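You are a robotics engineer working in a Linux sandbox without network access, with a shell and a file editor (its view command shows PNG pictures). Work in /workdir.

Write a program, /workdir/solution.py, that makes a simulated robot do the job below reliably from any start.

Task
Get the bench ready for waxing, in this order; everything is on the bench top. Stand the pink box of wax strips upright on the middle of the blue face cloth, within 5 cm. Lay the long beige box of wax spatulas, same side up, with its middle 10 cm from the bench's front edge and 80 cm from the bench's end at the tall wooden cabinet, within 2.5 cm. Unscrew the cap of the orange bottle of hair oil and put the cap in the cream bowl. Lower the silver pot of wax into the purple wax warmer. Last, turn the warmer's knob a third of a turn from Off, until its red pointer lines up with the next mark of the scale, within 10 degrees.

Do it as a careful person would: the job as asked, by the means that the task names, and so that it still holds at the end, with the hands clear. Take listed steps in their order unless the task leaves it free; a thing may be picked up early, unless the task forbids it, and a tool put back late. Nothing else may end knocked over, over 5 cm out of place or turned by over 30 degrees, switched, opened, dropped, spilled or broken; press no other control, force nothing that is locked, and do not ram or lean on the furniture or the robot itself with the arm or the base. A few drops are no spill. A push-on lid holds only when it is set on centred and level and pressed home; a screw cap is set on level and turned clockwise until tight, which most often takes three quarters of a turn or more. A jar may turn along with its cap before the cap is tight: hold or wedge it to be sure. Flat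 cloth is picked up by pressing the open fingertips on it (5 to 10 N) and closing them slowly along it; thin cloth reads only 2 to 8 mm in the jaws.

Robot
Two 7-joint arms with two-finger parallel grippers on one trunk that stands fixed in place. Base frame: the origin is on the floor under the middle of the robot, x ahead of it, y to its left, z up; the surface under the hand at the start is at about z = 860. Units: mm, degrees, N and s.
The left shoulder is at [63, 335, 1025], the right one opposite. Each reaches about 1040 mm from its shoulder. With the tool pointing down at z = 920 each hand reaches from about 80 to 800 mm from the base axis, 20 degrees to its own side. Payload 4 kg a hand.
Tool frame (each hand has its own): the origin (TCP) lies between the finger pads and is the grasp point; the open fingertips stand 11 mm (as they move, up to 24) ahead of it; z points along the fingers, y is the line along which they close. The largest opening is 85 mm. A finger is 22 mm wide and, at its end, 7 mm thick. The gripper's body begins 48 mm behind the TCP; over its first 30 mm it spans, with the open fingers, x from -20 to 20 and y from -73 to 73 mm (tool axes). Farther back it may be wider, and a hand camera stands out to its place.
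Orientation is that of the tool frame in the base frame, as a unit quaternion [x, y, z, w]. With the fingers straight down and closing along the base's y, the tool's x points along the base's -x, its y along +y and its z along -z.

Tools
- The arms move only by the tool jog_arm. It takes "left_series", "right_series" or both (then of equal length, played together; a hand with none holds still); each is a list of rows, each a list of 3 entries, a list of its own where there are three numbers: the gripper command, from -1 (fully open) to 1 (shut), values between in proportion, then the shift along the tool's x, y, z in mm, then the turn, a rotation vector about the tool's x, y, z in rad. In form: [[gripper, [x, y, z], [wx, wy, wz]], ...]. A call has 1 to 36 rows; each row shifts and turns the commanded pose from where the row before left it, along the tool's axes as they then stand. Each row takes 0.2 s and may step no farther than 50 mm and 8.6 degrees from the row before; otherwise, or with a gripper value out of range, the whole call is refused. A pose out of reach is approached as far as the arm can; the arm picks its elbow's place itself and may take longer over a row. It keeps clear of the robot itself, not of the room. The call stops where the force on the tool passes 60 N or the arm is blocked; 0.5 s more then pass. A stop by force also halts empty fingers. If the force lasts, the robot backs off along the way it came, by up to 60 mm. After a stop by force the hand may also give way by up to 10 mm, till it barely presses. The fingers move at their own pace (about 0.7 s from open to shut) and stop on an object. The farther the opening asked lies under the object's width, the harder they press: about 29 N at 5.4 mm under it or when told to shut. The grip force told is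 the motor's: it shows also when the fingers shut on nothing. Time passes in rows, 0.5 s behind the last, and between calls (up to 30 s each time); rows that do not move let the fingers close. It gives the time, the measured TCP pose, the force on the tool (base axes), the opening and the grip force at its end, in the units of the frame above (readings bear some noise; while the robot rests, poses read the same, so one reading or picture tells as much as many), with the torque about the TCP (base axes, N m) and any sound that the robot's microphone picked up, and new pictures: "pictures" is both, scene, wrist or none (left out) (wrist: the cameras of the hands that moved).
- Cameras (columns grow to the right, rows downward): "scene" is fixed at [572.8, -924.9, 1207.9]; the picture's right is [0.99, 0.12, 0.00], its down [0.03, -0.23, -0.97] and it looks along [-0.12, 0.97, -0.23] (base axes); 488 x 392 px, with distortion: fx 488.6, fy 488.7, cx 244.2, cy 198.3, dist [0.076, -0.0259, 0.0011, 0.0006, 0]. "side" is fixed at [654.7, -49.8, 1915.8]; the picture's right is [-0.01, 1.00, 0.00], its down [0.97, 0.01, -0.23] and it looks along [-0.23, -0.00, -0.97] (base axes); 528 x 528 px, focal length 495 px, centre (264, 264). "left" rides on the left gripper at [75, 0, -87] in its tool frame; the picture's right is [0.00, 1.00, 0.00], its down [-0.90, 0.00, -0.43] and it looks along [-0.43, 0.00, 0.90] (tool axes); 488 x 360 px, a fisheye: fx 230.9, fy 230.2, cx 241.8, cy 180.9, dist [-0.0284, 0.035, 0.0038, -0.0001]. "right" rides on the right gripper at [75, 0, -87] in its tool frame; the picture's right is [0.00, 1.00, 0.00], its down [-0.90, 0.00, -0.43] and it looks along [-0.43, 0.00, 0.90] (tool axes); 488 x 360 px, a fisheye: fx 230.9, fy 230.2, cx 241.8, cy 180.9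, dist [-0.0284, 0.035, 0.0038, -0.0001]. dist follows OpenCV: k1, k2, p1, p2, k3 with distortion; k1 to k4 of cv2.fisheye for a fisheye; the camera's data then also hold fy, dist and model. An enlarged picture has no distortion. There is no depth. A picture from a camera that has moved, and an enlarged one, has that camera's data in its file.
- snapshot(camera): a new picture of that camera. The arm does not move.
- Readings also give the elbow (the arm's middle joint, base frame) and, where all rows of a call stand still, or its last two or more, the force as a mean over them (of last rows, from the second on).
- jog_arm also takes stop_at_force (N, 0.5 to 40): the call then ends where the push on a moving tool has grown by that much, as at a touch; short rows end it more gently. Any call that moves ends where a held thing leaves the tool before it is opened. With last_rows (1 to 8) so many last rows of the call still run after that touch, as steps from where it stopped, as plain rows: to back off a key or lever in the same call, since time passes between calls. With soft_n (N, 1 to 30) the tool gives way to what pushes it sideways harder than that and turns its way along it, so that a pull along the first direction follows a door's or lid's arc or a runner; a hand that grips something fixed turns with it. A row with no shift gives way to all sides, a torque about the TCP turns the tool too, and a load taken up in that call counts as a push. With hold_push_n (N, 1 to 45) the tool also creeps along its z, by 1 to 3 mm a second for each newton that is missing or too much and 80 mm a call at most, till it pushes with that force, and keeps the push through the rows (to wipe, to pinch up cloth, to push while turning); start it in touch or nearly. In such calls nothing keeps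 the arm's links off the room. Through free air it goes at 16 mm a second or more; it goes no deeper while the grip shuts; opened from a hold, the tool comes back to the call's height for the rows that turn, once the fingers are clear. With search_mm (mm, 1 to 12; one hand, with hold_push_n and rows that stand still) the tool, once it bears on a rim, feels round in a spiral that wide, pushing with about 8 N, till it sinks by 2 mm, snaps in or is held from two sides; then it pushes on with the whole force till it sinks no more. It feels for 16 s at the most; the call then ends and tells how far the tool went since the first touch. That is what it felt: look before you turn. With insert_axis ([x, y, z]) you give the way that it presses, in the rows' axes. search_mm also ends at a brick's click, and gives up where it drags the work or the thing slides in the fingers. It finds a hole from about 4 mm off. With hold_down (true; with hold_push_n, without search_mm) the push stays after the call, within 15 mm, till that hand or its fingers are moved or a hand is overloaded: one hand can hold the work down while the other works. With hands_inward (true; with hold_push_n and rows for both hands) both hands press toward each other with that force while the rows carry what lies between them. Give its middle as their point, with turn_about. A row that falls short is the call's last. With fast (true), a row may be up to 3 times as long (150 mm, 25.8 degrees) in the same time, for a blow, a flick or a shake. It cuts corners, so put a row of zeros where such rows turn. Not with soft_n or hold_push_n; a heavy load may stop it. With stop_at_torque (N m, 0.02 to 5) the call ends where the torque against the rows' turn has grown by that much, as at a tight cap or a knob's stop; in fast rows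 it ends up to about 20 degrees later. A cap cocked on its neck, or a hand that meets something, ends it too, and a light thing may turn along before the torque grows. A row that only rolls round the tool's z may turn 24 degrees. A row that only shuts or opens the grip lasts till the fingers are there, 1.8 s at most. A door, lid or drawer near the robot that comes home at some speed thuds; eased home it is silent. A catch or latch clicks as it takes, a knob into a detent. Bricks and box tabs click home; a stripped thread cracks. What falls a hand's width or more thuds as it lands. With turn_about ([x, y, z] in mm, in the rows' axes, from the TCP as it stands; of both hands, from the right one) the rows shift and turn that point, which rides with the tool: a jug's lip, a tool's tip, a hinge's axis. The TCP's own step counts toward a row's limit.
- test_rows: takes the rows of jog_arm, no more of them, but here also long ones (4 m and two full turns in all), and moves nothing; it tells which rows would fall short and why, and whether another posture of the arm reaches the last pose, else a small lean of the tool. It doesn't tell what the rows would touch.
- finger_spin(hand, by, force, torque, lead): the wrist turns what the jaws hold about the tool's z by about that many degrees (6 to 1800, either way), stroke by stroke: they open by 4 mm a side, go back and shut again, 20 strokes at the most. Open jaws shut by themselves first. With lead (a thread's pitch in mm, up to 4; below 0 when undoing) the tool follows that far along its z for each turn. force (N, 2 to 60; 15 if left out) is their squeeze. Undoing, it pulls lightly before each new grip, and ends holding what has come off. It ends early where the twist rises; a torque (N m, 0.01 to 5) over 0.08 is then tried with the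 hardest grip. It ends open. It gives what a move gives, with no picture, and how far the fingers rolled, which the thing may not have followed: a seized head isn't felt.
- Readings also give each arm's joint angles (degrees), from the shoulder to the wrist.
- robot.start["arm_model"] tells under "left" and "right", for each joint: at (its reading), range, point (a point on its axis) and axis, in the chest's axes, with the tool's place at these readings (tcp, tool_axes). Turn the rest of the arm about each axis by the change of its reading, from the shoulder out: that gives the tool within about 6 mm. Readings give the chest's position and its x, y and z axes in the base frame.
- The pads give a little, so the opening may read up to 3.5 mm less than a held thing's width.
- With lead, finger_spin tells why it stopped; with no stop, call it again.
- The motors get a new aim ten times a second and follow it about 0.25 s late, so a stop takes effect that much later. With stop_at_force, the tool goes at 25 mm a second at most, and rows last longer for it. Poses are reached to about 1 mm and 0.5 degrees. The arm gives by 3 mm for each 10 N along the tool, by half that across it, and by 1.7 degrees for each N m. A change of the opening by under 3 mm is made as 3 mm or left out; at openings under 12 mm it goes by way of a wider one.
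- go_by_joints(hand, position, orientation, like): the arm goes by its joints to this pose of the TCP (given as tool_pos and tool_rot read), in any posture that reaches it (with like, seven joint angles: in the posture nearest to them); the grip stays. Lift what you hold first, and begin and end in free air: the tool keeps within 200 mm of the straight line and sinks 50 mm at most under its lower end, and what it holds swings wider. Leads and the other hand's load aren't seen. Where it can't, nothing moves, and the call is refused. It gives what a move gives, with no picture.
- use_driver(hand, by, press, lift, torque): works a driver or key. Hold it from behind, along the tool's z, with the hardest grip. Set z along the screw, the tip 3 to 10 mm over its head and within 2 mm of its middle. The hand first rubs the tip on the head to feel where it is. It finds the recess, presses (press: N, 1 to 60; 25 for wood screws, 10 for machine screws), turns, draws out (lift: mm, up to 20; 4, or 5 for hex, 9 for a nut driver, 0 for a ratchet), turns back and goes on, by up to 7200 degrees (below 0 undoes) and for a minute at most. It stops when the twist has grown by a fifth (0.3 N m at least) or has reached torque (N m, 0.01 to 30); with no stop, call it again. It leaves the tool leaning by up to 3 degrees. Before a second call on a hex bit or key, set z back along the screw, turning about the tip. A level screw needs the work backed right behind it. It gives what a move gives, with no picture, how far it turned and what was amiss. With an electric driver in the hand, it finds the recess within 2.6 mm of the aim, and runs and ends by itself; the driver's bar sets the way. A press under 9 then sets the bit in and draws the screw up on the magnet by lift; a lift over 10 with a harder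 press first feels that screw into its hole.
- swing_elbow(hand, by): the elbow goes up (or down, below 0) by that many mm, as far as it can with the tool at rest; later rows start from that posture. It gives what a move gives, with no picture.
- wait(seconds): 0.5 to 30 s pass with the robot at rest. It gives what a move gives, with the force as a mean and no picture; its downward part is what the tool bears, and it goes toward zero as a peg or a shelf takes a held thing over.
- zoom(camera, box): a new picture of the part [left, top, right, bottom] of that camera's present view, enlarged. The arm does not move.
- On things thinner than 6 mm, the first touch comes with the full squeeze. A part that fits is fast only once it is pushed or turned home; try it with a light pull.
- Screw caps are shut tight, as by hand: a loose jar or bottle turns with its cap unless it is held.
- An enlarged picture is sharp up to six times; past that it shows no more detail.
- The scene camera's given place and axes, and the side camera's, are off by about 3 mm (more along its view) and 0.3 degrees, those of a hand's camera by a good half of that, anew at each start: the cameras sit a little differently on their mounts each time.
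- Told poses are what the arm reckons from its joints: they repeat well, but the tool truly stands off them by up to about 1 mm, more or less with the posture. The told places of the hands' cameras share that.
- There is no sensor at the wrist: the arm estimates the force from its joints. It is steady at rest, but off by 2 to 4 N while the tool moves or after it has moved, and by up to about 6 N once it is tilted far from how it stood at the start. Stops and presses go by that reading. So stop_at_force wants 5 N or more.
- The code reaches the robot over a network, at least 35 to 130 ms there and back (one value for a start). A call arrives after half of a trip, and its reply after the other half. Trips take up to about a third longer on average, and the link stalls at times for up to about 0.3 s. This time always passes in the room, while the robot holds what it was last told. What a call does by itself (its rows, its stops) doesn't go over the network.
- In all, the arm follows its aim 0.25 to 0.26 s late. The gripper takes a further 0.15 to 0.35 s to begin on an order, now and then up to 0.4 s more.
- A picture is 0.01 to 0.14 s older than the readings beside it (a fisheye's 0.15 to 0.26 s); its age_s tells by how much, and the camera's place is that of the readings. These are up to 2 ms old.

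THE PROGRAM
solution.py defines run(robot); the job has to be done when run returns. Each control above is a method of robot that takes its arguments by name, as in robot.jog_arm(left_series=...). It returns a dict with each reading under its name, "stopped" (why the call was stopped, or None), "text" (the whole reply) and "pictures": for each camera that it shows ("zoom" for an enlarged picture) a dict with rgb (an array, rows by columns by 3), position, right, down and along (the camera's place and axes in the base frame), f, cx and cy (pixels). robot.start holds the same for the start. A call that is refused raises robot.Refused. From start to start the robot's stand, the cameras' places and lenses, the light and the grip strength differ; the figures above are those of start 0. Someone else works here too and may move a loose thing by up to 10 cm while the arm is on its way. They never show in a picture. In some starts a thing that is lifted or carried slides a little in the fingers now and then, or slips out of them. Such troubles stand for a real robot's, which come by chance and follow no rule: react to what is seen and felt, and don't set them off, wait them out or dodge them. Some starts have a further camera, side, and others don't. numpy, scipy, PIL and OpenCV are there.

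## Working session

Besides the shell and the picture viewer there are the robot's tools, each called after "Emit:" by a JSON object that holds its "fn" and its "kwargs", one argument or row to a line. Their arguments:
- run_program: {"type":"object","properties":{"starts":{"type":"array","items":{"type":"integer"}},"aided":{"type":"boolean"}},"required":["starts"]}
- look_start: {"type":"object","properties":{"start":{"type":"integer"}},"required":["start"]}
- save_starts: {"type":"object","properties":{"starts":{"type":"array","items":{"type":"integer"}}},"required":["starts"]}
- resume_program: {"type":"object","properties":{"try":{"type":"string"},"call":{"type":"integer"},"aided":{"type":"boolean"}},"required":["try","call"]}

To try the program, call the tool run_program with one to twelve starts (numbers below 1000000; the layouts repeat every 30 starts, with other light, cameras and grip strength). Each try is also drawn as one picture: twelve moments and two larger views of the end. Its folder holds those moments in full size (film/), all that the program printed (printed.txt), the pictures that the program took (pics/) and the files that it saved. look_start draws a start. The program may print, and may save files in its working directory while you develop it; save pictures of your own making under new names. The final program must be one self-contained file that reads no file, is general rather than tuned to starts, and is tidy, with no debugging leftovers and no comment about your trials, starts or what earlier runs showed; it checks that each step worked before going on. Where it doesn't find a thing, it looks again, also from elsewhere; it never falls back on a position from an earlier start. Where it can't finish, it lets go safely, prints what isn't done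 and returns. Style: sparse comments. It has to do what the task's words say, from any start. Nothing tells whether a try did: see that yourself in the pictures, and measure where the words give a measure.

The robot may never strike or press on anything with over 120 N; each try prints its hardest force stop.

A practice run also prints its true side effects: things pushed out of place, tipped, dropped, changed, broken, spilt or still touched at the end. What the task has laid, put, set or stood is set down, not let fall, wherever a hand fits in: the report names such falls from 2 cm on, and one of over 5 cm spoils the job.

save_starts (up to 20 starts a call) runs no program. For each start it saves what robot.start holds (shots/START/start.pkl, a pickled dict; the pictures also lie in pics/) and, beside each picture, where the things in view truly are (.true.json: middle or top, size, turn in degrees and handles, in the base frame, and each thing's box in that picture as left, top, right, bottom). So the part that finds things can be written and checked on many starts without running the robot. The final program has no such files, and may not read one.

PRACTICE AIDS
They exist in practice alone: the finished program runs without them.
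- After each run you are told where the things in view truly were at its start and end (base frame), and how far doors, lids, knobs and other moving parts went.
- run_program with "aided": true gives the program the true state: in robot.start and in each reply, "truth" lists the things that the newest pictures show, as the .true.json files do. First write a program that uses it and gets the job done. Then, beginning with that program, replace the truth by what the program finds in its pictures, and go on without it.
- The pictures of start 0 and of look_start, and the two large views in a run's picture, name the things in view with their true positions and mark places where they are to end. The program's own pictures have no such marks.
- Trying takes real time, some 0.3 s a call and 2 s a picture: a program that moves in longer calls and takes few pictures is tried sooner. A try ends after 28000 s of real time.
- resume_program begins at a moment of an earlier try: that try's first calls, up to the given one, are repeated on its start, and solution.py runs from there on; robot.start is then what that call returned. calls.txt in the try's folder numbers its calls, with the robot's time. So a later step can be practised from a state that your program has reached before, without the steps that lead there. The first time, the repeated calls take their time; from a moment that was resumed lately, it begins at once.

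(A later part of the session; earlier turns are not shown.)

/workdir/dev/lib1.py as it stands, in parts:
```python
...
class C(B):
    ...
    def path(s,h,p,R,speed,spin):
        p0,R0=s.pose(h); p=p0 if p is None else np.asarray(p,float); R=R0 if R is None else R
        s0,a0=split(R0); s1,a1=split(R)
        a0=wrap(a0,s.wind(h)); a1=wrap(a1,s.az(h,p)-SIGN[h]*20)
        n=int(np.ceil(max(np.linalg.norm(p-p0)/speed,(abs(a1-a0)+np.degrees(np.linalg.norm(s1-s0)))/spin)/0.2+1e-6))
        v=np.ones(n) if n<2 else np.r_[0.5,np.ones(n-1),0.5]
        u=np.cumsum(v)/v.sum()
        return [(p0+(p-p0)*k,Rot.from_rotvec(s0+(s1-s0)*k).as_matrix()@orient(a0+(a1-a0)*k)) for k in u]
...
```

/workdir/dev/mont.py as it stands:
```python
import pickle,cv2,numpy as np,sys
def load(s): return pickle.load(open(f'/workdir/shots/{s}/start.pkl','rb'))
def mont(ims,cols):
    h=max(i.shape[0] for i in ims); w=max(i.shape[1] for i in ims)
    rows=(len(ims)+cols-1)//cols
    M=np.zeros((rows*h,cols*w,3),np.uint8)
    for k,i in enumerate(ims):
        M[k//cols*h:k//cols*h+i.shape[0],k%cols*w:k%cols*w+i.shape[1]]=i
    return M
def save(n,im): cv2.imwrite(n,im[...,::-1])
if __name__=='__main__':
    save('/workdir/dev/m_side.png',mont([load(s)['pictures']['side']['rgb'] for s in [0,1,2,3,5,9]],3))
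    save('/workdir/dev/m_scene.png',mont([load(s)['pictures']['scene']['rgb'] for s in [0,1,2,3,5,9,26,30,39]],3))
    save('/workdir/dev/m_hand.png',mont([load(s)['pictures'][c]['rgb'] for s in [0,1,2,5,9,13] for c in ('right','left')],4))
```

```bash
cd /workdir; c(){ sed -e 's/  */ /g' -e 's/T \[[^]]*\]//' -e 's/J \[[^]]*\]//' | cut -c1-150; }; grep -B3 -A3 "CHANGE wax spat" runs/007_start5/printed.txt | c; for s in 2 3 4 5 6 7; do echo == $s; grep -E "grip 0 " runs/007_start$s/printed.txt | awk '{printf "%s/%s ", $(NF-9+0), ""}' >/dev/null; grep -E "grip 0 " runs/007_start$s/printed.txt | grep -o "w [0-9.]* [0-9.]*" | tr '\n' ';'; echo; grep -A1 -B2 "grip 36" runs/007_start$s/printed.txt | c; grep "spin r" runs/007_start$s/printed.txt | sed -e 's/  */ /g'| grep -o "J .*"; grep "held wax pot" runs/007_start$s/printed.txt | uniq | tr '\n' ';' | sed -e 's/held wax pot//g' -e 's/  */ /g'; echo; done; grep "{'" runs/007_start2/printed.txt | head -1; ls runs/007_start4/film
```

```text
33.5 up l [ 461.8 349.1 1104.4] err [0.5 0.3 0.1] 0.1 F [0.4, 1.8, 0.1]  w 85.1 0.1  
37.6 hover r [ 480.5 -119.5 1060.6] err [0.5 0.5 0.6] 0.1 F [-0.4, -1.8, 1.1]  w 85.1 0.0  
39.9 down r [ 480.1 -121.1 894.6] err [ 0.1 -1.1 -0.4] 0.2 F [0.5, -4.1, 0.8]  w 85.1 0.1  
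 CHANGE wax spatulas box [480.0, -120.0, 885.0] -> [476.0, -172.0, 885.0] -90.0 0
42.1 grip 0 r [ 480.2 -120.8 895.3] F [1.1, -3.1, 1.5]  w 42.9 27.9  
43.5 lift r [ 480.4 -120.8 919.7] err [ 0.2 0. -0.6] 0.1 F [0.9, -1.4, 0.1]  w 42.9 28.1  
 held wax spatulas box [-51. -0. 11.] -91.0 0
== 2
w 23.9 28.0;w 43.3 25.7;w 35.3 27.5;w 6.7 27.6;
111.5 set r [ 500.2 -349.8 888. ] err [ 0.2 0.2 13. ] 0.0 F [0.0, 0.2, 1.1]  w 28.3 27.4  stopped in row 9 (right hand): the force on the tool changed
 held hair oil bottle cap [-0. -0. 12.] -90.0 0
112.7 grip 36 r [ 499.6 -350.8 887.8] F [0.1, 0.0, 0.8]  w 35.3 0.1  
114.2 r [ 499.9 -350. 947.9] err [0.3 0.8 0.1] 0.1 F [-0.8, 0.7, -1.3]  w 34.9 0.1  
J [-143 -30 -134 76 -21 83 167] fingers rolled: -430.0 strokes: 3 stopped: it has come off its thread and is still held
 [-36. -47. 18.] -87.0 1; [-35. -47. 18.] -87.0 1; [-36. -49. 29.] -90.0 6; [-35. -50. 28.] -90.0 6; [-35. -50. 28.] -91.0 6; [-35. -50. 28.] -92.0 6; [-35. -51. 27.] -92.0 2;
== 3
w 26.3 34.9;w 44.0 33.7;w 35.3 33.8;w 6.7 35.3;
109.0 set r [ 500.5 -400.2 889.3] err [ 0.5 -0.2 14.3] 0.1 F [-0.4, 1.5, 2.3]  w 28.3 34.9  stopped in row 8 (right hand): the force on the tool chang
 held hair oil bottle cap [ 0. 1. 15.] 90.0 0
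110.2 grip 36 r [ 500.5 -400.1 889.4] F [0.0, 1.4, 1.5]  w 36.4 0.1  
111.7 r [ 500.1 -399.6 949.7] err [-0.4 0.5 0.3] 0.0 F [1.0, 1.2, -1.2]  w 36.7 0.1  
J [-29 39 -70 77 36 88 172] fingers rolled: -300.0 strokes: 2 stopped: it has come off its thread and is still held
 [-36. -48. 18.] -86.0 1; [-36. -48. 18.] -87.0 1; [-36. -48. 18.] -82.0 1; [-35. -48. 18.] -81.0 1; [-35. -48. 17.] -81.0 0;
== 4
w 25.5 27.3;w 40.5 25.4;w 35.2 27.7;w 6.0 28.0;
110.9 set r [ 450.3 -449.4 887.8] err [ 0.3 0.6 12.8] 0.0 F [-0.1, 0.9, 1.7]  w 28.5 27.8  stopped in row 9 (right hand): the force on the tool change
 held hair oil bottle cap [-1. -0. 5.] -90.0 0
112.0 grip 36 r [ 450.3 -449.3 887.7] F [0.2, 1.3, 0.8]  w 35.5 0.1  
113.6 r [ 449.7 -450.3 947.6] err [-0.6 -1. -0.1] 0.0 F [1.2, 0.6, -0.8]  w 35.5 0.0  
J [ 8 16 9 90 -3 75 151] fingers rolled: -420.0 strokes: 3 stopped: it has come off its thread and is still held
 [-36. -46. 20.] -89.0 3; [-36. -46. 21.] -89.0 3; [-37. -45. 21.] -84.0 3; [-37. -45. 20.] -84.0 3; [-38. -46. 21.] -84.0 3; [-36. -47. 19.] -84.0 0;
== 5
w 26.8 33.3;w 42.9 27.9;w 35.2 32.9;w 5.9 33.0;
112.4 set r [ 550. -449.8 889.2] err [ 0. 0.2 14.2] 0.0 F [1.1, -2.4, 2.8]  w 28.4 33.9  stopped in row 8 (right hand): the force on the tool changed 
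 held hair oil bottle cap [ 1. -0. 15.] -90.0 0
113.6 grip 36 r [ 550. -449.8 889.2] F [1.1, -2.5, 2.6]  w 36.3 0.1  
115.2 r [ 549.8 -450.1 949.3] err [-0.2 -0.3 0.1] 0.1 F [0.8, -2.9, 1.1]  w 36.7 0.1  
J [ -6 30 -11 68 5 82 155] fingers rolled: -430.0 strokes: 3 stopped: it has come off its thread and is still held
 [-35. -47. 19.] -88.0 1; [-36. -47. 19.] -88.0 1; [-36. -48. 19.] -83.0 2; [-35. -48. 20.] -83.0 2; [-36. -48. 20.] -83.0 2; [-35. -48. 20.] -84.0 2; [-35. -48. 19.] -84.0 0;
== 6
w 28.9 24.6;w 44.0 24.2;w 35.1 24.8;w 6.3 23.8;
109.6 set r [ 500.2 -350.2 887.7] err [ 0.2 -0.2 12.7] 0.0 F [1.0, -1.6, 1.3]  w 28.5 24.8  stopped in row 8 (right hand): the force on the tool chang
 held hair oil bottle cap [-1. -0. 8.] 90.0 0
110.8 grip 36 r [ 500. -350.2 887.5] F [0.9, -1.6, 0.7]  w 35.9 0.1  
112.4 r [ 500.7 -350.6 947.5] err [ 0.7 -0.4 0. ] 0.1 F [0.5, -0.4, -1.4]  w 35.5 0.1  
J [-23 41 -72 75 39 90 176] fingers rolled: -310.0 strokes: 2 stopped: it has come off its thread and is still held
 [-37. -47. 20.] -88.0 2; [-36. -47. 19.] -88.0 2; [-36. -47. 20.] -88.0 2; [-37. -47. 20.] -83.0 3; [-37. -47. 19.] -83.0 2; [-35. -48. 19.] -83.0 0;
== 7
w 23.7 31.2;w 36.4 31.5;w 34.9 37.0;w 6.4 36.7;
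113.7 set r [ 499.8 -399.7 889.8] err [-0.2 0.3 14.8] 0.2 F [1.5, 1.2, 0.1]  w 28.4 37.2  stopped in row 8 (right hand): the force on the tool changed
 held hair oil bottle cap [ 1. 0. 16.] -90.0 0
115.0 grip 36 r [ 499.9 -399.6 890. ] F [1.2, 1.1, -0.1]  w 36.4 0.1  
116.6 r [ 499.8 -399.6 950.3] err [-0.1 0. 0.3] 0.0 F [0.5, 0.8, -1.7]  w 36.4 0.0  
J [ -3 24 -15 78 6 78 158] fingers rolled: -440.0 strokes: 3 stopped: it has come off its thread and is still held
 [-36. -48. 18.] -87.0 1; [-36. -48. 18.] -82.0 1; [-36. -49. 18.] -82.0 1; [-35. -49. 18.] -82.0 1;
{'stopped': 'it has come off its thread and is still held', 't': 102.3, 'fingers rolled': -430.0, 'strokes': 3, 'pictures': {}}
00_0s.png
01_13s.png
02_28s.png
03_42s.png
04_57s.png
05_72s.png
06_108s.png
07_125s.png
08_141s.png
09_159s.png
10_178s.png
11_191s.png
```

```bash
cd /workdir; for s in 2 3 4 5 6 7; do grep -E "held hair|spin r" runs/007_start$s/printed.txt | sed -e 's/held hair oil bottle cap//g' -e 's/  */ /g' -e 's/F \[.*//' | tr '\n' ';'; echo; done; grep -E "held wax s" runs/007_start[2-7]/printed.txt | sed -e 's/  */ /g' -e 's/runs.007_//' -e 's/.printed.txt: held wax//' | uniq | tr '\n' ';'; python3 - <<'E'
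import cv2,glob,sys
sys.path.insert(0,'/workdir/dev')
from mont import mont
import pickle
ims=[]
for s,n in [(4,'cap_up'),(7,'cap_up'),(4,'bowl_low'),(7,'bowl_low'),(2,'pot_over'),(2,'pot_over_L'),(4,'surveyL'),(4,'surveyR')]:
    ims.append(pickle.load(open(f'/workdir/runs/007_start{s}/{n}.pkl','rb'))['pic']['rgb'][...,::-1])
cv2.imwrite('/workdir/dev/m.png',mont(ims,4))
E
```

```text
102.3 spin r [ 529.2 -221.1 1040. ] ; [-0. 1. 16.] -20.0 0; [-0. 1. 16.] -20.0 0; [-0. 0. 16.] -90.0 0; [-0. 0. 16.] -90.0 0; [-1. -1. 12.] -90.0 0; [-1. -1. 12.] -90.0 0; [-0. -0. 12.] -90.0 0;
87.0 spin r [ 530. -269.9 1038.5] ; [ 0. 0. 16.] -150.0 1; [ 0. 0. 16.] -150.0 1; [-0. 1. 16.] 90.0 0; [-0. 1. 16.] 90.0 0; [-0. 0. 15.] 90.0 0; [-0. 0. 15.] 90.0 0; [ 0. 1. 15.] 90.0 0;
102.1 spin r [ 478.9 -319.2 1039.1] ; [-0. -1. 11.] -30.0 0; [-0. -1. 11.] -30.0 0; [-0. -1. 5.] -90.0 0; [-0. -0. 5.] -90.0 0; [-1. -1. 5.] -90.0 0; [-1. -1. 5.] -90.0 0; [-1. -0. 5.] -90.0 0;
103.3 spin r [ 577.9 -320.6 1039.6] ; [ 1. 0. 15.] -20.0 1; [ 1. 0. 15.] -20.0 1; [ 0. 1. 15.] -90.0 0; [ 0. 1. 15.] -90.0 0; [ 1. 0. 15.] -90.0 0; [ 1. 0. 15.] -90.0 0; [ 1. -0. 15.] -90.0 0;
87.6 spin r [ 529. -220.9 1039.2] ; [-1. -1. 12.] -140.0 0; [-1. -1. 12.] -140.0 0; [-1. -0. 9.] 90.0 0; [-1. -0. 9.] 90.0 0; [-1. -0. 8.] 90.0 0; [-1. -0. 7.] 90.0 0; [-1. -0. 8.] 90.0 0;
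104.1 spin r [ 529.4 -270.7 1040.6] ; [ 0. 1. 16.] -10.0 1; [-0. -0. 16.] -10.0 1; [ 1. 1. 16.] -90.0 1; [ 1. 1. 16.] -90.0 1; [ 1. 0. 16.] -90.0 1; [ 1. 0. 16.] -90.0 1; [ 1. 0. 16.] -90.0 0;
start2 strips box [ 0. 0. 55.] -90.0 0;start2 strips box [ 0. -0. 59.] -90.0 0;start2 spatulas box [-1. 0. 11.] -90.0 0;start2 spatulas box [-1. -1. 11.] -90.0 0;start2 spatulas box [-1. 0. 11.] -90.0 0;start3 strips box [ 0. -0. 55.] -90.0 0;start3 strips box [ 1. 1. 55.] -90.0 0;start3 spatulas box [ 0. -0. 10.] -90.0 0;start3 spatulas box [ 0. 0. 10.] -90.0 0;start3 spatulas box [-1. -0. 10.] -90.0 0;start4 strips box [ 0. -0. 56.] -90.0 1;start4 strips box [ 0. 0. 56.] -90.0 0;start4 strips box [ 0. -1. 56.] -90.0 0;start4 strips box [ 1. 1. 56.] -90.0 0;start4 spatulas box [-1. 0. 11.] -90.0 0;start4 spatulas box [-0. 0. 11.] -90.0 0;start4 spatulas box [ 1. 0. 11.] -90.0 0;start4 spatulas box [-0. -1. 11.] -90.0 0;start5 strips box [-0. -0. 55.] -90.0 0;start5 strips box [-0. 0. 55.] -90.0 0;start5 strips box [-0. -0. 56.] -90.0 0;start5 spatulas box [-51. -0. 11.] -91.0 0;start5 spatulas box [-52. -1. 10.] -92.0 0;start5 spatulas box [-52. -1. 10.] -91.0 0;start6 strips box [-0. -1. 55.] -90.0 0;start6 strips box [-1. 0. 56.] -90.0 0;start6 strips box [ 0. 0. 56.] -90.0 0;start6 strips box [ 0. -0. 63.] -90.0 0;start6 spatulas box [ 0. 1. 10.] -90.0 0;start6 spatulas box [-1. 1. 10.] -90.0 0;start6 spatulas box [-1. 0. 10.] -90.0 0;start7 strips box [ 1. -0. 56.] -90.0 0;start7 strips box [ 0. 0. 55.] -90.0 0;start7 strips box [ 1. 0. 55.] -90.0 0;start7 strips box [ 1. -0. 56.] -90.0 0;start7 spatulas box [-1. -1. 11.] -90.0 0;start7 spatulas box [-1. 0. 11.] -90.0 0;
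```

View /workdir/dev/m.png

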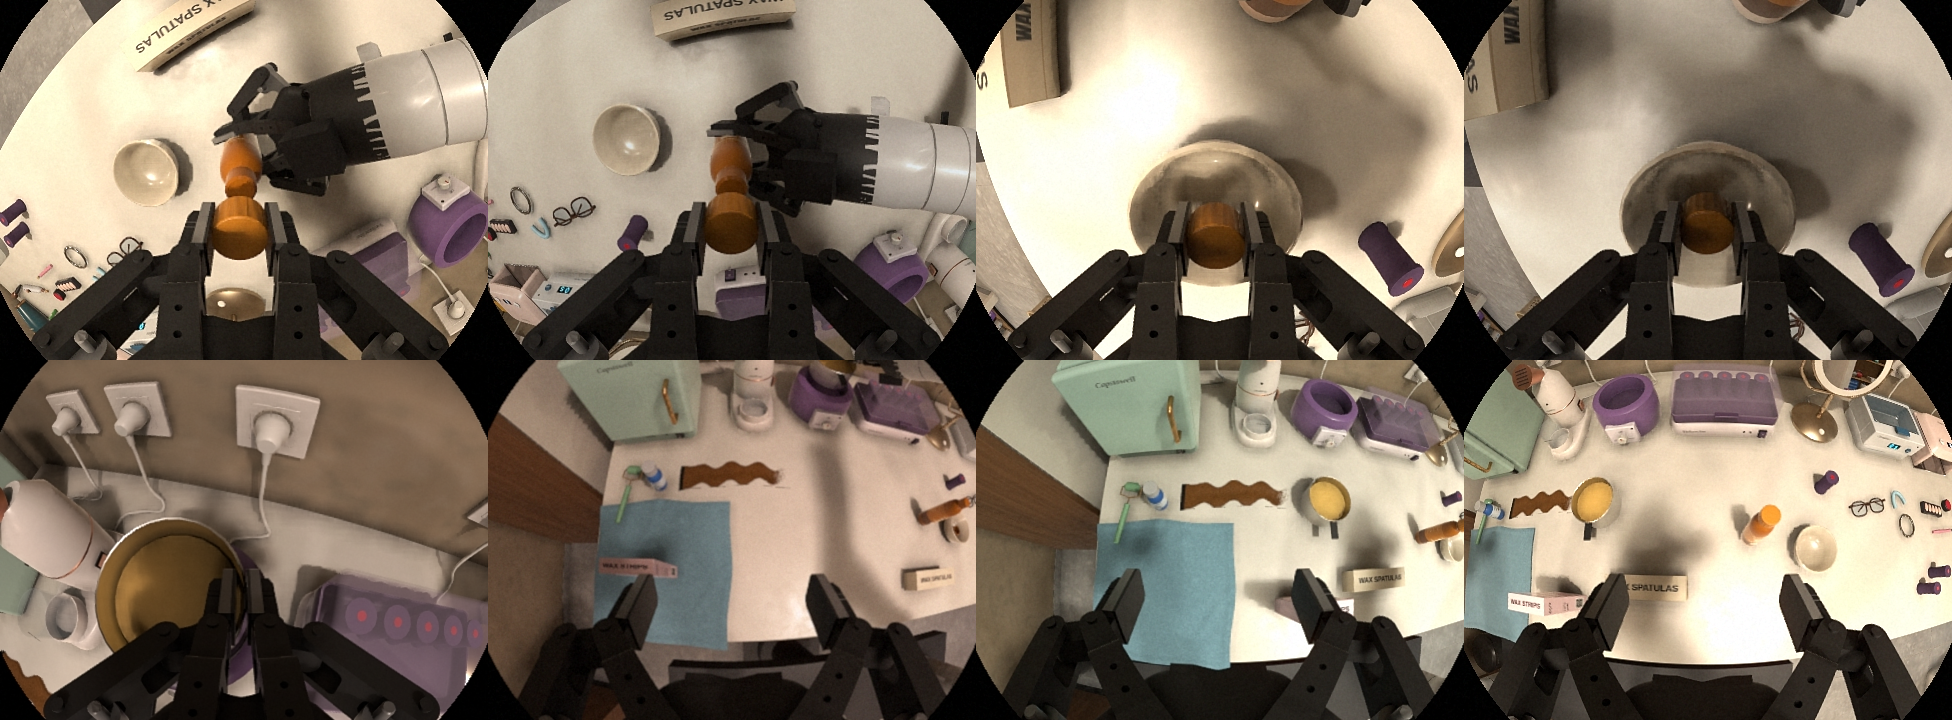

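```bash
cd /workdir; ls; ls dev runs; cat dev/lib0.py dev/lib1.py
```

```text
dev
pics
runs
shots
solution.py
start0
dev:
e1.py
e2.py
e3.py
kin.py
lib0.py
lib1.py
m.png
m_hand.png
m_scene.png
m_side.png
meas.py
mont.py
mp.py
pk.py
shelf.py
tab.py

runs:
003_start0
004_start0
005_start1
006_start1
007_start2
007_start3
007_start4
007_start5
007_start6
007_start7
import numpy as np, cv2, pickle
from scipy.spatial.transform import Rotation as Rot

def unit(v):
    v=np.asarray(v,float); return v/np.linalg.norm(v)
def frame(z,y):
    z=unit(z); y=np.asarray(y,float); y=unit(y-z*(y@z)); return np.column_stack([np.cross(y,z),y,z])
def rotv(axis,deg): return Rot.from_rotvec(unit(axis)*np.radians(deg)).as_matrix()
DOWN=frame([0,0,-1],[0,1,0])
def tool(heading=0,tilt=0,roll=0):
    return rotv([0,0,1],heading)@rotv([0,1,0],-tilt)@DOWN@rotv([0,0,1],roll)
class Cam:
    def __init__(s,p):
        s.rgb=p['rgb']; s.pos=np.array(p['position'],float)
        M=np.array([p['right'],p['down'],p['along']],float); u,_,v=np.linalg.svd(M); s.R=u@v
        s.f=np.array([p['f'],p.get('fy',p['f'])]); s.c=np.array([p['cx'],p['cy']]); s.model=p.get('model'); s.k=np.array(p.get('dist',[0]*5),float)
    def project(s,P):
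        Q=(np.asarray(P,float)-s.pos)@s.R.T
        if s.model=='fisheye':
            r=np.hypot(Q[...,0],Q[...,1])+1e-9; t=np.arctan2(r,Q[...,2]); k=s.k
            d=t*(1+k[0]*t**2+k[1]*t**4+k[2]*t**6+k[3]*t**8)
            return Q[...,:2]*(d/r)[...,None]*s.f+s.c
        q=Q[...,:2]/Q[...,2:]
        if s.model=='radial':
            x,y=q[...,0],q[...,1]; r2=x*x+y*y; k=s.k; g=1+k[0]*r2+k[1]*r2**2+k[4]*r2**3
            q=np.stack([x*g+2*k[2]*x*y+k[3]*(r2+2*x*x),y*g+k[2]*(r2+2*y*y)+2*k[3]*x*y],-1)
        return q*s.f+s.c
    def rays(s,uv):
        q=(np.asarray(uv,float)-s.c)/s.f
        if s.model=='fisheye':
            d=np.linalg.norm(q,axis=-1)+1e-9; t=d.copy(); k=s.k
            for _ in range(8): t=t-(t*(1+k[0]*t**2+k[1]*t**4+k[2]*t**6+k[3]*t**8)-d)/(1+3*k[0]*t**2+5*k[1]*t**4+7*k[2]*t**6+9*k[3]*t**8)
            Q=np.concatenate([q*(np.sin(t)/d)[...,None],np.cos(t)[...,None]],-1)
        else:
            if s.model=='radial':
                q=cv2.undistortPoints(q.reshape(-1,1,2),np.eye(3),s.k).reshape(q.shape)
            Q=np.concatenate([q,np.ones_like(q[...,:1])],-1); Q/=np.linalg.norm(Q,axis=-1,keepdims=True)
        return Q@s.R
    def on(s,uv,val,ax=2):
        d=s.rays(uv); return s.pos+d*((val-s.pos[ax])/d[...,ax])[...,None]
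class B:
    def __init__(s,robot):
        s.r=robot; s.last=robot.start; s.g={'left':-1,'right':-1}; s.n=0
    def pose(s,h): return np.array(s.last[h+'_tool_pos']),Rot.from_quat(s.last[h+'_tool_rot']).as_matrix()
    def rows(s,h,p,R,step=40,deg=8,start=None):
        p0,R0=start or s.pose(h); R=R0 if R is None else R; p=p0 if p is None else np.asarray(p,float)
        w=Rot.from_matrix(R0.T@R).as_rotvec()
        n=int(max(1,np.ceil(np.linalg.norm(p-p0)/step),np.ceil(np.degrees(np.linalg.norm(w))/deg)))
        return [[s.g[h],((R0@Rot.from_rotvec(w*i/n).as_matrix()).T@(p-p0)/n).tolist(),(w/n).tolist()] for i in range(n)]
    def move(s,h,p=None,R=None,step=40,deg=8,**k):
        rows=s.rows(h,p,R,step,deg)
        for i in range(0,len(rows),36):
            s.last=s.r.jog_arm(**{h+'_series':rows[i:i+36]},**k)
            if s.last['stopped']: break
        q,Q=s.pose(h)
        print('move',h,None if p is None else np.round(p,1),'->',q,'rot err',None if R is None else round(np.degrees(Rot.from_matrix(Q.T@R).magnitude()),2),s.last['stopped'],'F',s.last[h+'_wrist_force'],'T',s.last[h+'_wrist_torque'],'w',s.last[h+'_grip_width'],s.last[h+'_finger_force'],'J',s.last[h+'_joint angles'])
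        return s.last
    def grip(s,h,w):
        s.g[h]=float(np.clip(1-2*w/85,-1,1)); s.last=s.r.jog_arm(**{h+'_series':[[s.g[h],[0,0,0],[0,0,0]]]*3})
        print('grip',h,w,'->',s.last[h+'_grip_width'],s.last[h+'_finger_force'],'F',s.last[h+'_wrist_force'],s.last[h+'_tool_pos'])
    def keep(s,name,pic):
        pickle.dump({'pic':pic,'state':{k:v for k,v in s.last.items() if k not in('pictures',)}},open(name+'.pkl','wb'))
    def snap(s,c,name=None):
        r=s.r.snapshot(camera=c); pic=r['pictures'][c]
        if name: s.keep(name,pic)
        return Cam(pic)
    def zoom(s,c,cam,P,half,name=None):
        u=cam.project(P); d=np.linalg.norm(np.asarray(P)-cam.pos); r=half/d*cam.f[0]
        H,W=cam.rgb.shape[:2]
        box=[int(max(0,u[0]-r)),int(max(0,u[1]-r)),int(min(W,u[0]+r)),int(min(H,u[1]+r))]
        z=s.r.zoom(camera=c,box=box); pic=z['pictures']['zoom']
        print('zoom',box,{a:(b.shape if a=='rgb' else b) for a,b in pic.items()})
        if name: s.keep(name,pic)
        return Cam(pic)
def truth(robot): return {t['name']:t for t in robot.start['truth']} if isinstance(robot.start['truth'],list) else robot.start['truth']
SIGN={'left':1,'right':-1}
UP=np.array([0,0,1.])
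def orient(psi,heading=0,tilt=0):
    h=np.radians(heading)
    return rotv([np.sin(h),-np.cos(h),0],tilt)@rotv([0,0,1],psi)@np.diag([1.,-1,-1])
def split(R):
    z=R[:,2]; t=np.arccos(np.clip(-z[2],-1,1)); a=np.array([z[1],-z[0],0]); sw=a/(np.linalg.norm(a)+1e-12)*t
    x=Rot.from_rotvec(-sw).apply(R[:,0]); return sw,np.degrees(np.arctan2(x[1],x[0]))
def wrap(a,mid=0,per=360): return (a-mid+per/2)%per-per/2+mid
class C(B):
    def __init__(s,robot):
        B.__init__(s,robot); s.T={}; s.upd(robot.start)
    held=None
    def upd(s,r):
        for t in r.get('truth') or []:
            n=t['name']
            if n=='wax warmer' and 'top' not in t: t=dict(t,top=(np.array(t['centre'])+3*dirv(t['yaw']+90)+[0,0,9]).tolist()); t.pop('centre')
            o=s.T.get(n)
            if s.held and s.held[1]==n:
                p,R=s.pose(s.held[0]); print('   held',n,np.round(R.T@(t['centre']-p),0),t.get('yaw'),t.get('tilt'))
            elif o and 'roller' not in n and 'centre' in t and 'centre' in o and np.linalg.norm(np.subtract(t['centre'],o['centre']))>4: print('   CHANGE',n,o['centre'],'->',t['centre'],t.get('yaw'),t.get('tilt'))
            s.T[n]=t
    def az(s,h,p): return np.degrees(np.arctan2(p[1]-335*SIGN[h],p[0]-60))
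    def wind(s,h):
        m=s.r.start['arm_model'][h]; q1=np.array(s.last[h+'_joint angles']); q0=np.array([0,10,0,90,0,80,0.]); a=0
        for u in np.linspace(0,1,25):
            R=np.eye(3)
            for ax,d in zip(m['axis'],q0+(q1-q0)*u-m['at']): R=R@rotv(ax,d)
            a=wrap(split(R@np.array(m['tool_axes']).T)[1],a)
        return a
    def path(s,h,p,R,speed,spin):
        p0,R0=s.pose(h); p=p0 if p is None else np.asarray(p,float); R=R0 if R is None else R
        s0,a0=split(R0); s1,a1=split(R)
        a0=wrap(a0,s.wind(h)); a1=wrap(a1,s.az(h,p)-SIGN[h]*20)
        n=int(np.ceil(max(np.linalg.norm(p-p0)/speed,(abs(a1-a0)+np.degrees(np.linalg.norm(s1-s0)))/spin)/0.2+1e-6))
        v=np.ones(n) if n<2 else np.r_[0.5,np.ones(n-1),0.5]
        u=np.cumsum(v)/v.sum()
        return [(p0+(p-p0)*k,Rot.from_rotvec(s0+(s1-s0)*k).as_matrix()@orient(a0+(a1-a0)*k)) for k in u]
    def play(s,h,poses,tag='',**k):
        p0,R0=s.pose(h); rows=[]
        for p,R in poses:
            rows.append([s.g[h],(R0.T@(p-p0)).tolist(),Rot.from_matrix(R0.T@R).as_rotvec().tolist()]); p0,R0=p,R
        for i in range(0,len(rows),36):
            s.last=s.r.jog_arm(**{h+'_series':rows[i:i+36]},**k)
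            if s.last['stopped']: break
        s.say(h,tag,p0,R0); s.upd(s.last); return s.last
    def say(s,h,tag,p0=None,R0=None):
        q,Q=s.pose(h); L=s.last
        extra=[l for l in L['text'].split('\n') if not l.startswith(('t:','left_','right_','chest','left joints','right joints'))]
        print(f"{L['t']:.1f} {tag} {h[0]}",q,'' if p0 is None else f"err {np.round(q-p0,1)} {np.degrees(Rot.from_matrix(Q.T@R0).magnitude()):.1f}",'F',L[h+'_wrist_force'],'T',L[h+'_wrist_torque'],'w',L[h+'_grip_width'],L[h+'_finger_force'],'J',np.round(L[h+'_joint angles']).astype(int),'KEYS' if 0 else '',*[e[:150] for e in extra])
    def go(s,h,p=None,R=None,speed=200,spin=40,tag='',**k): return s.play(h,s.path(h,p,R,speed,spin),tag,**k)
    def by(s,h,d,**k): return s.go(h,s.pose(h)[0]+d,**k)
    def grip(s,h,w):
        s.g[h]=float(np.clip(1-2*w/85,-1,1)); s.last=s.r.jog_arm(**{h+'_series':[[s.g[h],[0,0,0],[0,0,0]]]}); s.say(h,f'grip {w}')
    def keep(s,name,pic):
        s.n+=1; pickle.dump({'pic':pic,'T':dict(s.T),'state':{k:v for k,v in s.last.items() if k not in('pictures',)}},open(f'{name}.pkl','wb'))
    def snap(s,c,name=None):
        r=s.r.snapshot(camera=c); pic=r['pictures'][c]; s.upd(r)
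        if name: s.keep(name,pic)
        return Cam(pic)
    def zoom(s,c,cam,P,half,name=None):
        u=cam.project(P); r=half/np.linalg.norm(np.asarray(P)-cam.pos)*cam.f[0]; H,W=cam.rgb.shape[:2]
        box=[int(max(0,u[0]-r)),int(max(0,u[1]-r)),int(min(W,u[0]+r)),int(min(H,u[1]+r))]
        if box[2]-box[0]<10 or box[3]-box[1]<10: return
        pic=s.r.zoom(camera=c,box=box)['pictures']['zoom']
        if name: s.keep(name,pic)
        return Cam(pic)
    def at(s,n):
        t=s.T[n]; return np.array(t.get('centre') or t['top'],float)
def dirv(a): return np.array([np.cos(np.radians(a)),np.sin(np.radians(a)),0])
def atz(p,z): return np.array([p[0],p[1],z],float)
```

```bash
cd /workdir; cat dev/e2.py; cat dev/pk.py; cat shots/0/pics/*scene.true.json | head -c 6000
```

```text
np.set_printoptions(suppress=True)
def run(robot):
    b=C(robot); L,Rr='left','right'
    for h in(L,Rr): b.go(h,[380,230*SIGN[h],1200],orient(0,0,36),speed=240,spin=40,tag='survey')
    b.snap(L,'surveyL'); b.snap(Rr,'surveyR')
    off=b.at('grooming bench front')-[345,-470,860]
    b.T.setdefault('lather bowl',{'centre':list(off+[450,-450,883])})
    def hover(h,name,z,mid,tag):
        for i in range(3):
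            c=b.at(name); R=orient(wrap(b.T[name]['yaw'],mid,180))
            b.go(h,atz(c,z),R,tag='hover'); b.snap(h,f'{tag}_hover{i}')
            if np.linalg.norm(b.at(name)-c)<4: return c,R
    def strips():
        cl=b.at('face cloth')
        b.go(L,atz(cl+[100,30,0],1180),orient(-90),tag='cloth'); b.snap(L,'cloth')
        c,R=hover(L,'wax strips box',1090,-90,'strips')
        b.go(L,atz(c,990),speed=100,tag='down'); b.snap(L,'strips_down')
        b.grip(L,0); b.held=(L,'wax strips box'); b.by(L,[0,0,25],speed=60,tag='lift'); b.snap(L,'strips_held')
        b.go(L,atz(cl,1015),speed=120,tag='carry'); b.snap(L,'strips_carried')
        b.go(L,atz(cl,985),speed=25,stop_at_force=6,tag='set'); b.held=None; b.grip(L,85); b.by(L,[0,0,110],tag='up'); b.snap(L,'strips_set')
    def spat():
        c,R=hover(Rr,'wax spatulas box',1060,90,'spat')
        b.go(Rr,atz(c,895),speed=120,tag='down'); b.snap(Rr,'spat_down')
        b.grip(Rr,0); b.held=(Rr,'wax spatulas box'); b.by(Rr,[0,0,25],speed=60,tag='lift')
        g=off+[320,-300,0]
        b.go(Rr,atz(g,920),orient(90),speed=120,tag='carry'); b.snap(Rr,'spat_carried')
        b.go(Rr,atz(g,885),speed=25,stop_at_force=6,tag='set'); b.held=None; b.grip(Rr,85); b.by(Rr,[0,0,200],tag='up'); b.snap(Rr,'spat_set')
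    def cap():
        b.go(Rr,atz(b.at('lather bowl'),1100),orient(90),tag='bowl'); b.snap(Rr,'bowl')
        c=b.at('hair oil bottle'); b.go(Rr,atz(c+[0,-70,0],1170),orient(-90),tag='aside'); b.snap(Rr,'bottle_above')
        R=orient(90,-90,55)
        for i in range(3):
            c=b.at('hair oil bottle'); p=atz(c,922)
            b.go(L,p-R[:,2]*110+[0,0,150],R,tag='pre'); b.go(L,p-R[:,2]*110,R,tag='pre'); b.snap(L,f'hold_pre{i}')
            if np.linalg.norm(b.at('hair oil bottle')-c)<4: break
        b.go(L,p,R,speed=80,tag='in'); b.snap(L,'hold_in'); b.grip(L,0)
        b.g[Rr]=-0.2; b.go(Rr,atz(c,1080),orient(-90),tag='hover'); cam=b.snap(Rr,'cap_held'); b.zoom(Rr,cam,atz(c,1020),35,'cap_held_z')
        b.go(Rr,atz(c,1030),orient(-90),speed=60,tag='down')
        for i in range(3):
            b.last=robot.finger_spin(hand=Rr,by=-900,force=25,torque=1.5,lead=-3); b.say(Rr,'spin'); b.say(L,'holder'); print({k:v for k,v in b.last.items() if not k.startswith(('left','right','chest','text','truth'))})
            if b.last['right_finger_force']>5: break
        b.g[Rr]=1; b.held=(Rr,'hair oil bottle cap')
        b.by(Rr,[0,0,35],speed=40,tag='liftcap'); b.snap(Rr,'cap_up')
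        w=b.at('lather bowl'); b.go(Rr,atz(w,1070),orient(90),speed=120,tag='tobowl'); b.snap(Rr,'bowl_held'); w=b.at('lather bowl')
        b.go(Rr,atz(w,915),speed=120,tag='down'); b.snap(Rr,'bowl_low'); b.go(Rr,atz(w,875),speed=25,stop_at_force=6,tag='set'); b.held=None
        b.grip(Rr,36); b.by(Rr,[0,0,60],speed=100); b.g[Rr]=-1; b.go(Rr,atz(w,1110)); b.snap(Rr,'bowl_done')
        b.grip(L,85); b.go(L,p-R[:,2]*110,R,speed=120,tag='out'); b.snap(L,'bottle_open'); b.by(L,[0,0,150]); b.go(L,[380,300,1200],orient(0,0,36),tag='park')
    def pot():
        wm=b.at('wax warmer'); TILT=50
        def rimpose(c,a,z):
            R=orient(a,a,TILT); low=atz(c+dirv(a-90)*46,z-14)
            return low-R@np.array([-11,0,22.5]),R
        p,R=rimpose(wm,15,978)
        b.go(Rr,p+[0,0,90]+dirv(105)*46-dirv(15)*30,R,tag='warmer'); cam=b.snap(Rr,'warmer'); b.zoom(Rr,cam,atz(wm,960),95,'warmer_z')
        for i in range(3):
            c=b.at('wax pot'); mid=c+dirv(b.T['wax pot']['yaw']+90)*17
            p,R=rimpose(mid,10,918)
            b.go(Rr,p+[0,0,150],R,tag='pre'); b.go(Rr,p+[0,0,60]-dirv(10)*40,R,tag='pre'); cam=b.snap(Rr,f'pot_pre{i}'); b.zoom(Rr,cam,atz(c,918),85,f'pot_pre{i}_z')
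            if np.linalg.norm(b.at('wax pot')-c)<4: break
        b.g[Rr]=1-2*26/85; b.go(Rr,p+[0,0,30],R,speed=60,tag='near'); b.go(Rr,p,R,speed=60,tag='in'); b.snap(Rr,'pot_in'); b.grip(Rr,0); b.held=(Rr,'wax pot')
        b.by(Rr,[0,0,20],speed=40,tag='lift'); b.snap(Rr,'pot_held')
        b.by(Rr,[0,0,105],speed=80,tag='lift')
        p,R=rimpose(wm,15,978)
        b.go(Rr,p+[0,0,62],R,speed=100,tag='carry'); cam=b.snap(Rr,'pot_over'); b.zoom(Rr,cam,atz(wm,990),95,'pot_over_z'); b.snap(L,'pot_over_L')
        d=atz(b.at('wax warmer')-b.at('wax pot')-dirv(b.T['wax pot']['yaw']+90)*17,0); print('fix',d)
        if np.linalg.norm(d)>30: return
        p=p+d; b.go(Rr,p+[0,0,50],R,speed=40,tag='align')
        b.go(Rr,p-[0,0,8],R,speed=25,stop_at_force=6,tag='lower'); b.snap(Rr,'pot_down'); b.held=None
        b.grip(Rr,20); b.by(Rr,[0,0,30],speed=80); b.g[Rr]=-1; b.by(Rr,dirv(105)*46-dirv(15)*30+[0,0,60],speed=80); cam=b.snap(Rr,'pot_done'); print(b.T['wax pot'])
    def knob():
        k=b.at('wax warmer')-[94,0,25]; R=orient(180,0,42)
        b.go(Rr,k+[-120,0,220],R,tag='knobhigh'); b.snap(Rr,'knob_high')
        b.go(Rr,k+[-70,0,40],R,tag='knobpre'); cam=b.snap(Rr,'knob_pre'); b.zoom(Rr,cam,k,50,'knob_pre_z')
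        b.g[Rr]=1-2*42/85; k=b.at('wax warmer dial'); p=k+[-18.5,0,9]
        b.go(Rr,p+[-25,0,0],R,speed=50); cam=b.snap(Rr,'knob_near'); b.zoom(Rr,cam,k,50,'knob_near_z')
        b.go(Rr,p,R,speed=25,stop_at_force=6,tag='knobin')
        def turn(a0,a1):
            n=int(np.ceil(abs(a1-a0)/5))
            b.play(Rr,[(k+rotv([1,0,0],a)@(p-k),rotv([1,0,0],a)@R) for a in np.linspace(a0,a1,n+1)[1:]],tag=f'turn {a1}')
        a=0
        for i in range(3):
            turn(a,-25); b.grip(Rr,18); turn(-25,15); a=15; b.grip(Rr,38); cam=b.snap(Rr,f'knob_t{i}'); b.zoom(Rr,cam,k,40,f'knob_t{i}_z'); print('DIAL',b.T['wax warmer dial']['now'],b.T['wax warmer dial']['centre'])
        turn(a,0); b.by(Rr,[-40,0,20],speed=60); cam=b.snap(Rr,'knob_end'); b.zoom(Rr,cam,k,50,'knob_end_z')
    for f in(strips,spat,cap,pot,knob):
        try: f()
        except Exception as e: print('EXC',f.__name__,repr(e)); return
import sys,cv2,numpy as np,pickle
sys.path.insert(0,'/workdir/dev')
from mont import mont
d=sys.argv[1]; cols=int(sys.argv[2]); ims=[]
for n in sys.argv[3:]:
    im=pickle.load(open(f'{d}/{n}.pkl','rb'))['pic']['rgb'][...,::-1].copy(); cv2.putText(im,n,(3,12),0,0.45,(0,255,0),1); ims.append(im)
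cv2.imwrite('/workdir/dev/m.png',mont(ims,cols))
{"time_s": 0.0, "things": [{"name": "wax strips box", "centre": [340.0, 70.0, 935.0], "size": [90.0, 30.0, 150.0], "yaw": -90.0, "tilt": 0, "foot_top_z": [860.0, 1010.0], "box": [181, 177, 205, 252]}, {"name": "face cloth", "centre": [361.0, 349.0, 863.0], "corners": [[507.0, 197.0, 863.0], [509.0, 499.0, 866.0], [206.0, 508.0, 863.0], [203.0, 205.0, 863.0]], "top_z": 866.0, "own_corners": [[206.0, 508.0, 863.0], [203.0, 205.0, 863.0], [507.0, 197.0, 863.0], [509.0, 499.0, 866.0]], "lies_open": 1.0, "box": [152, 200, 281, 232]}, {"name": "wax spatulas box", "centre": [380.0, -120.0, 885.0], "size": [155.0, 45.0, 50.0], "yaw": -90.0, "tilt": 0, "foot_top_z": [860.0, 910.0], "box": [167, 242, 213, 301]}, {"name": "grooming bench front", "top": [345.0, -470.0, 860.0], "size": [1600.0, 230.0], "yaw": -90.0}, {"name": "hair oil bottle", "centre": [480.0, -320.0, 940.0], "size": [38.0, 38.0, 160.0], "yaw": -90.0, "tilt": 0, "foot_top_z": [860.0, 1020.0], "box": [216, 244, 244, 347]}, {"name": "wax pot", "centre": [532.0, 0.0, 889.0], "size": [100.0, 134.0, 58.0], "yaw": -90.0, "tilt": 0, "foot_top_z": [860.0, 918.0], "box": [247, 228, 315, 272]}, {"name": "wax warmer", "top": [800.0, -40.0, 920.0], "size": [60.0, 60.0], "yaw": -90.0}, {"name": "wax warmer dial", "centre": [706.0, -40.0, 895.0], "handles": [[706.0, -40.0, 895.0]], "moves": "turns", "axis": [1.0, 0.0, 0.0], "pivot": [714.0, -40.0, 895.0], "now": 0.0, "shut_open": [0.0, 240.0], "box": [368, 250, 377, 264]}, {"name": "hair oil bottle cap", "centre": [480.0, -320.0, 1015.0], "size": [29.0, 29.0, 20.0], "yaw": -90.0, "tilt": 0, "foot_top_z": [1005.0, 1025.0], "box": [219, 225, 241, 246]}, {"name": "hair piece", "centre": [572.0, 187.0, 863.0], "corners": [[601.0, 66.0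, 864.0], [596.0, 307.0, 863.0], [535.0, 308.0, 863.0], [541.0, 67.0, 863.0]], "top_z": 866.0, "own_corners": [[535.0, 308.0, 863.0], [541.0, 67.0, 863.0], [601.0, 66.0, 864.0], [596.0, 307.0, 863.0]], "lies_open": 1.0, "box": [287, 219, 315, 243]}, {"name": "lather bowl", "centre": [450.0, -450.0, 883.0], "size": [96.0, 91.0, 46.0], "yaw": -90.0, "tilt": 0, "foot_top_z": [860.0, 906.0], "box": [142, 341, 230, 398]}, {"name": "steam nozzle", "centre": [788.0, 140.0, 1079.0], "handles": [[775.0, 140.0, 1090.0]], "moves": "turns", "axis": [0.0, 1.0, 0.0], "pivot": [815.0, 140.0, 1056.0], "now": -0.0, "shut_open": [0.0, 40.0], "box": [388, 129, 426, 161]}, {"name": "steamer water tank", "centre": [728.0, 139.0, 927.0], "size": [58.0, 56.0, 75.0], "yaw": -90.0, "tilt": 2, "foot_top_z": [888.0, 966.0], "box": [360, 196, 388, 226]}, {"name": "eye serum bottle cap", "centre": [550.0, 350.0, 945.0], "size": [27.0, 27.0, 20.0], "yaw": -90.0, "tilt": 0, "foot_top_z": [935.0, 955.0], "box": [288, 182, 299, 191]}, {"name": "beauty fridge door", "centre": [662.0, 374.0, 1031.0], "handles": [[623.0, 300.0, 1025.0]], "moves": "turns", "axis": [0.0, 0.0, -1.0], "pivot": [653.0, 473.0, 910.0], "now": 0.0, "shut_open": [0.0, 110.0], "box": [322, 106, 347, 206]}, {"name": "eye serum bottle", "centre": [550.0, 350.0, 905.0], "size": [32.0, 32.0, 90.0], "yaw": -90.0, "tilt": 0, "foot_top_z": [860.0, 950.0], "box": [287, 191, 300, 218]}]}
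```

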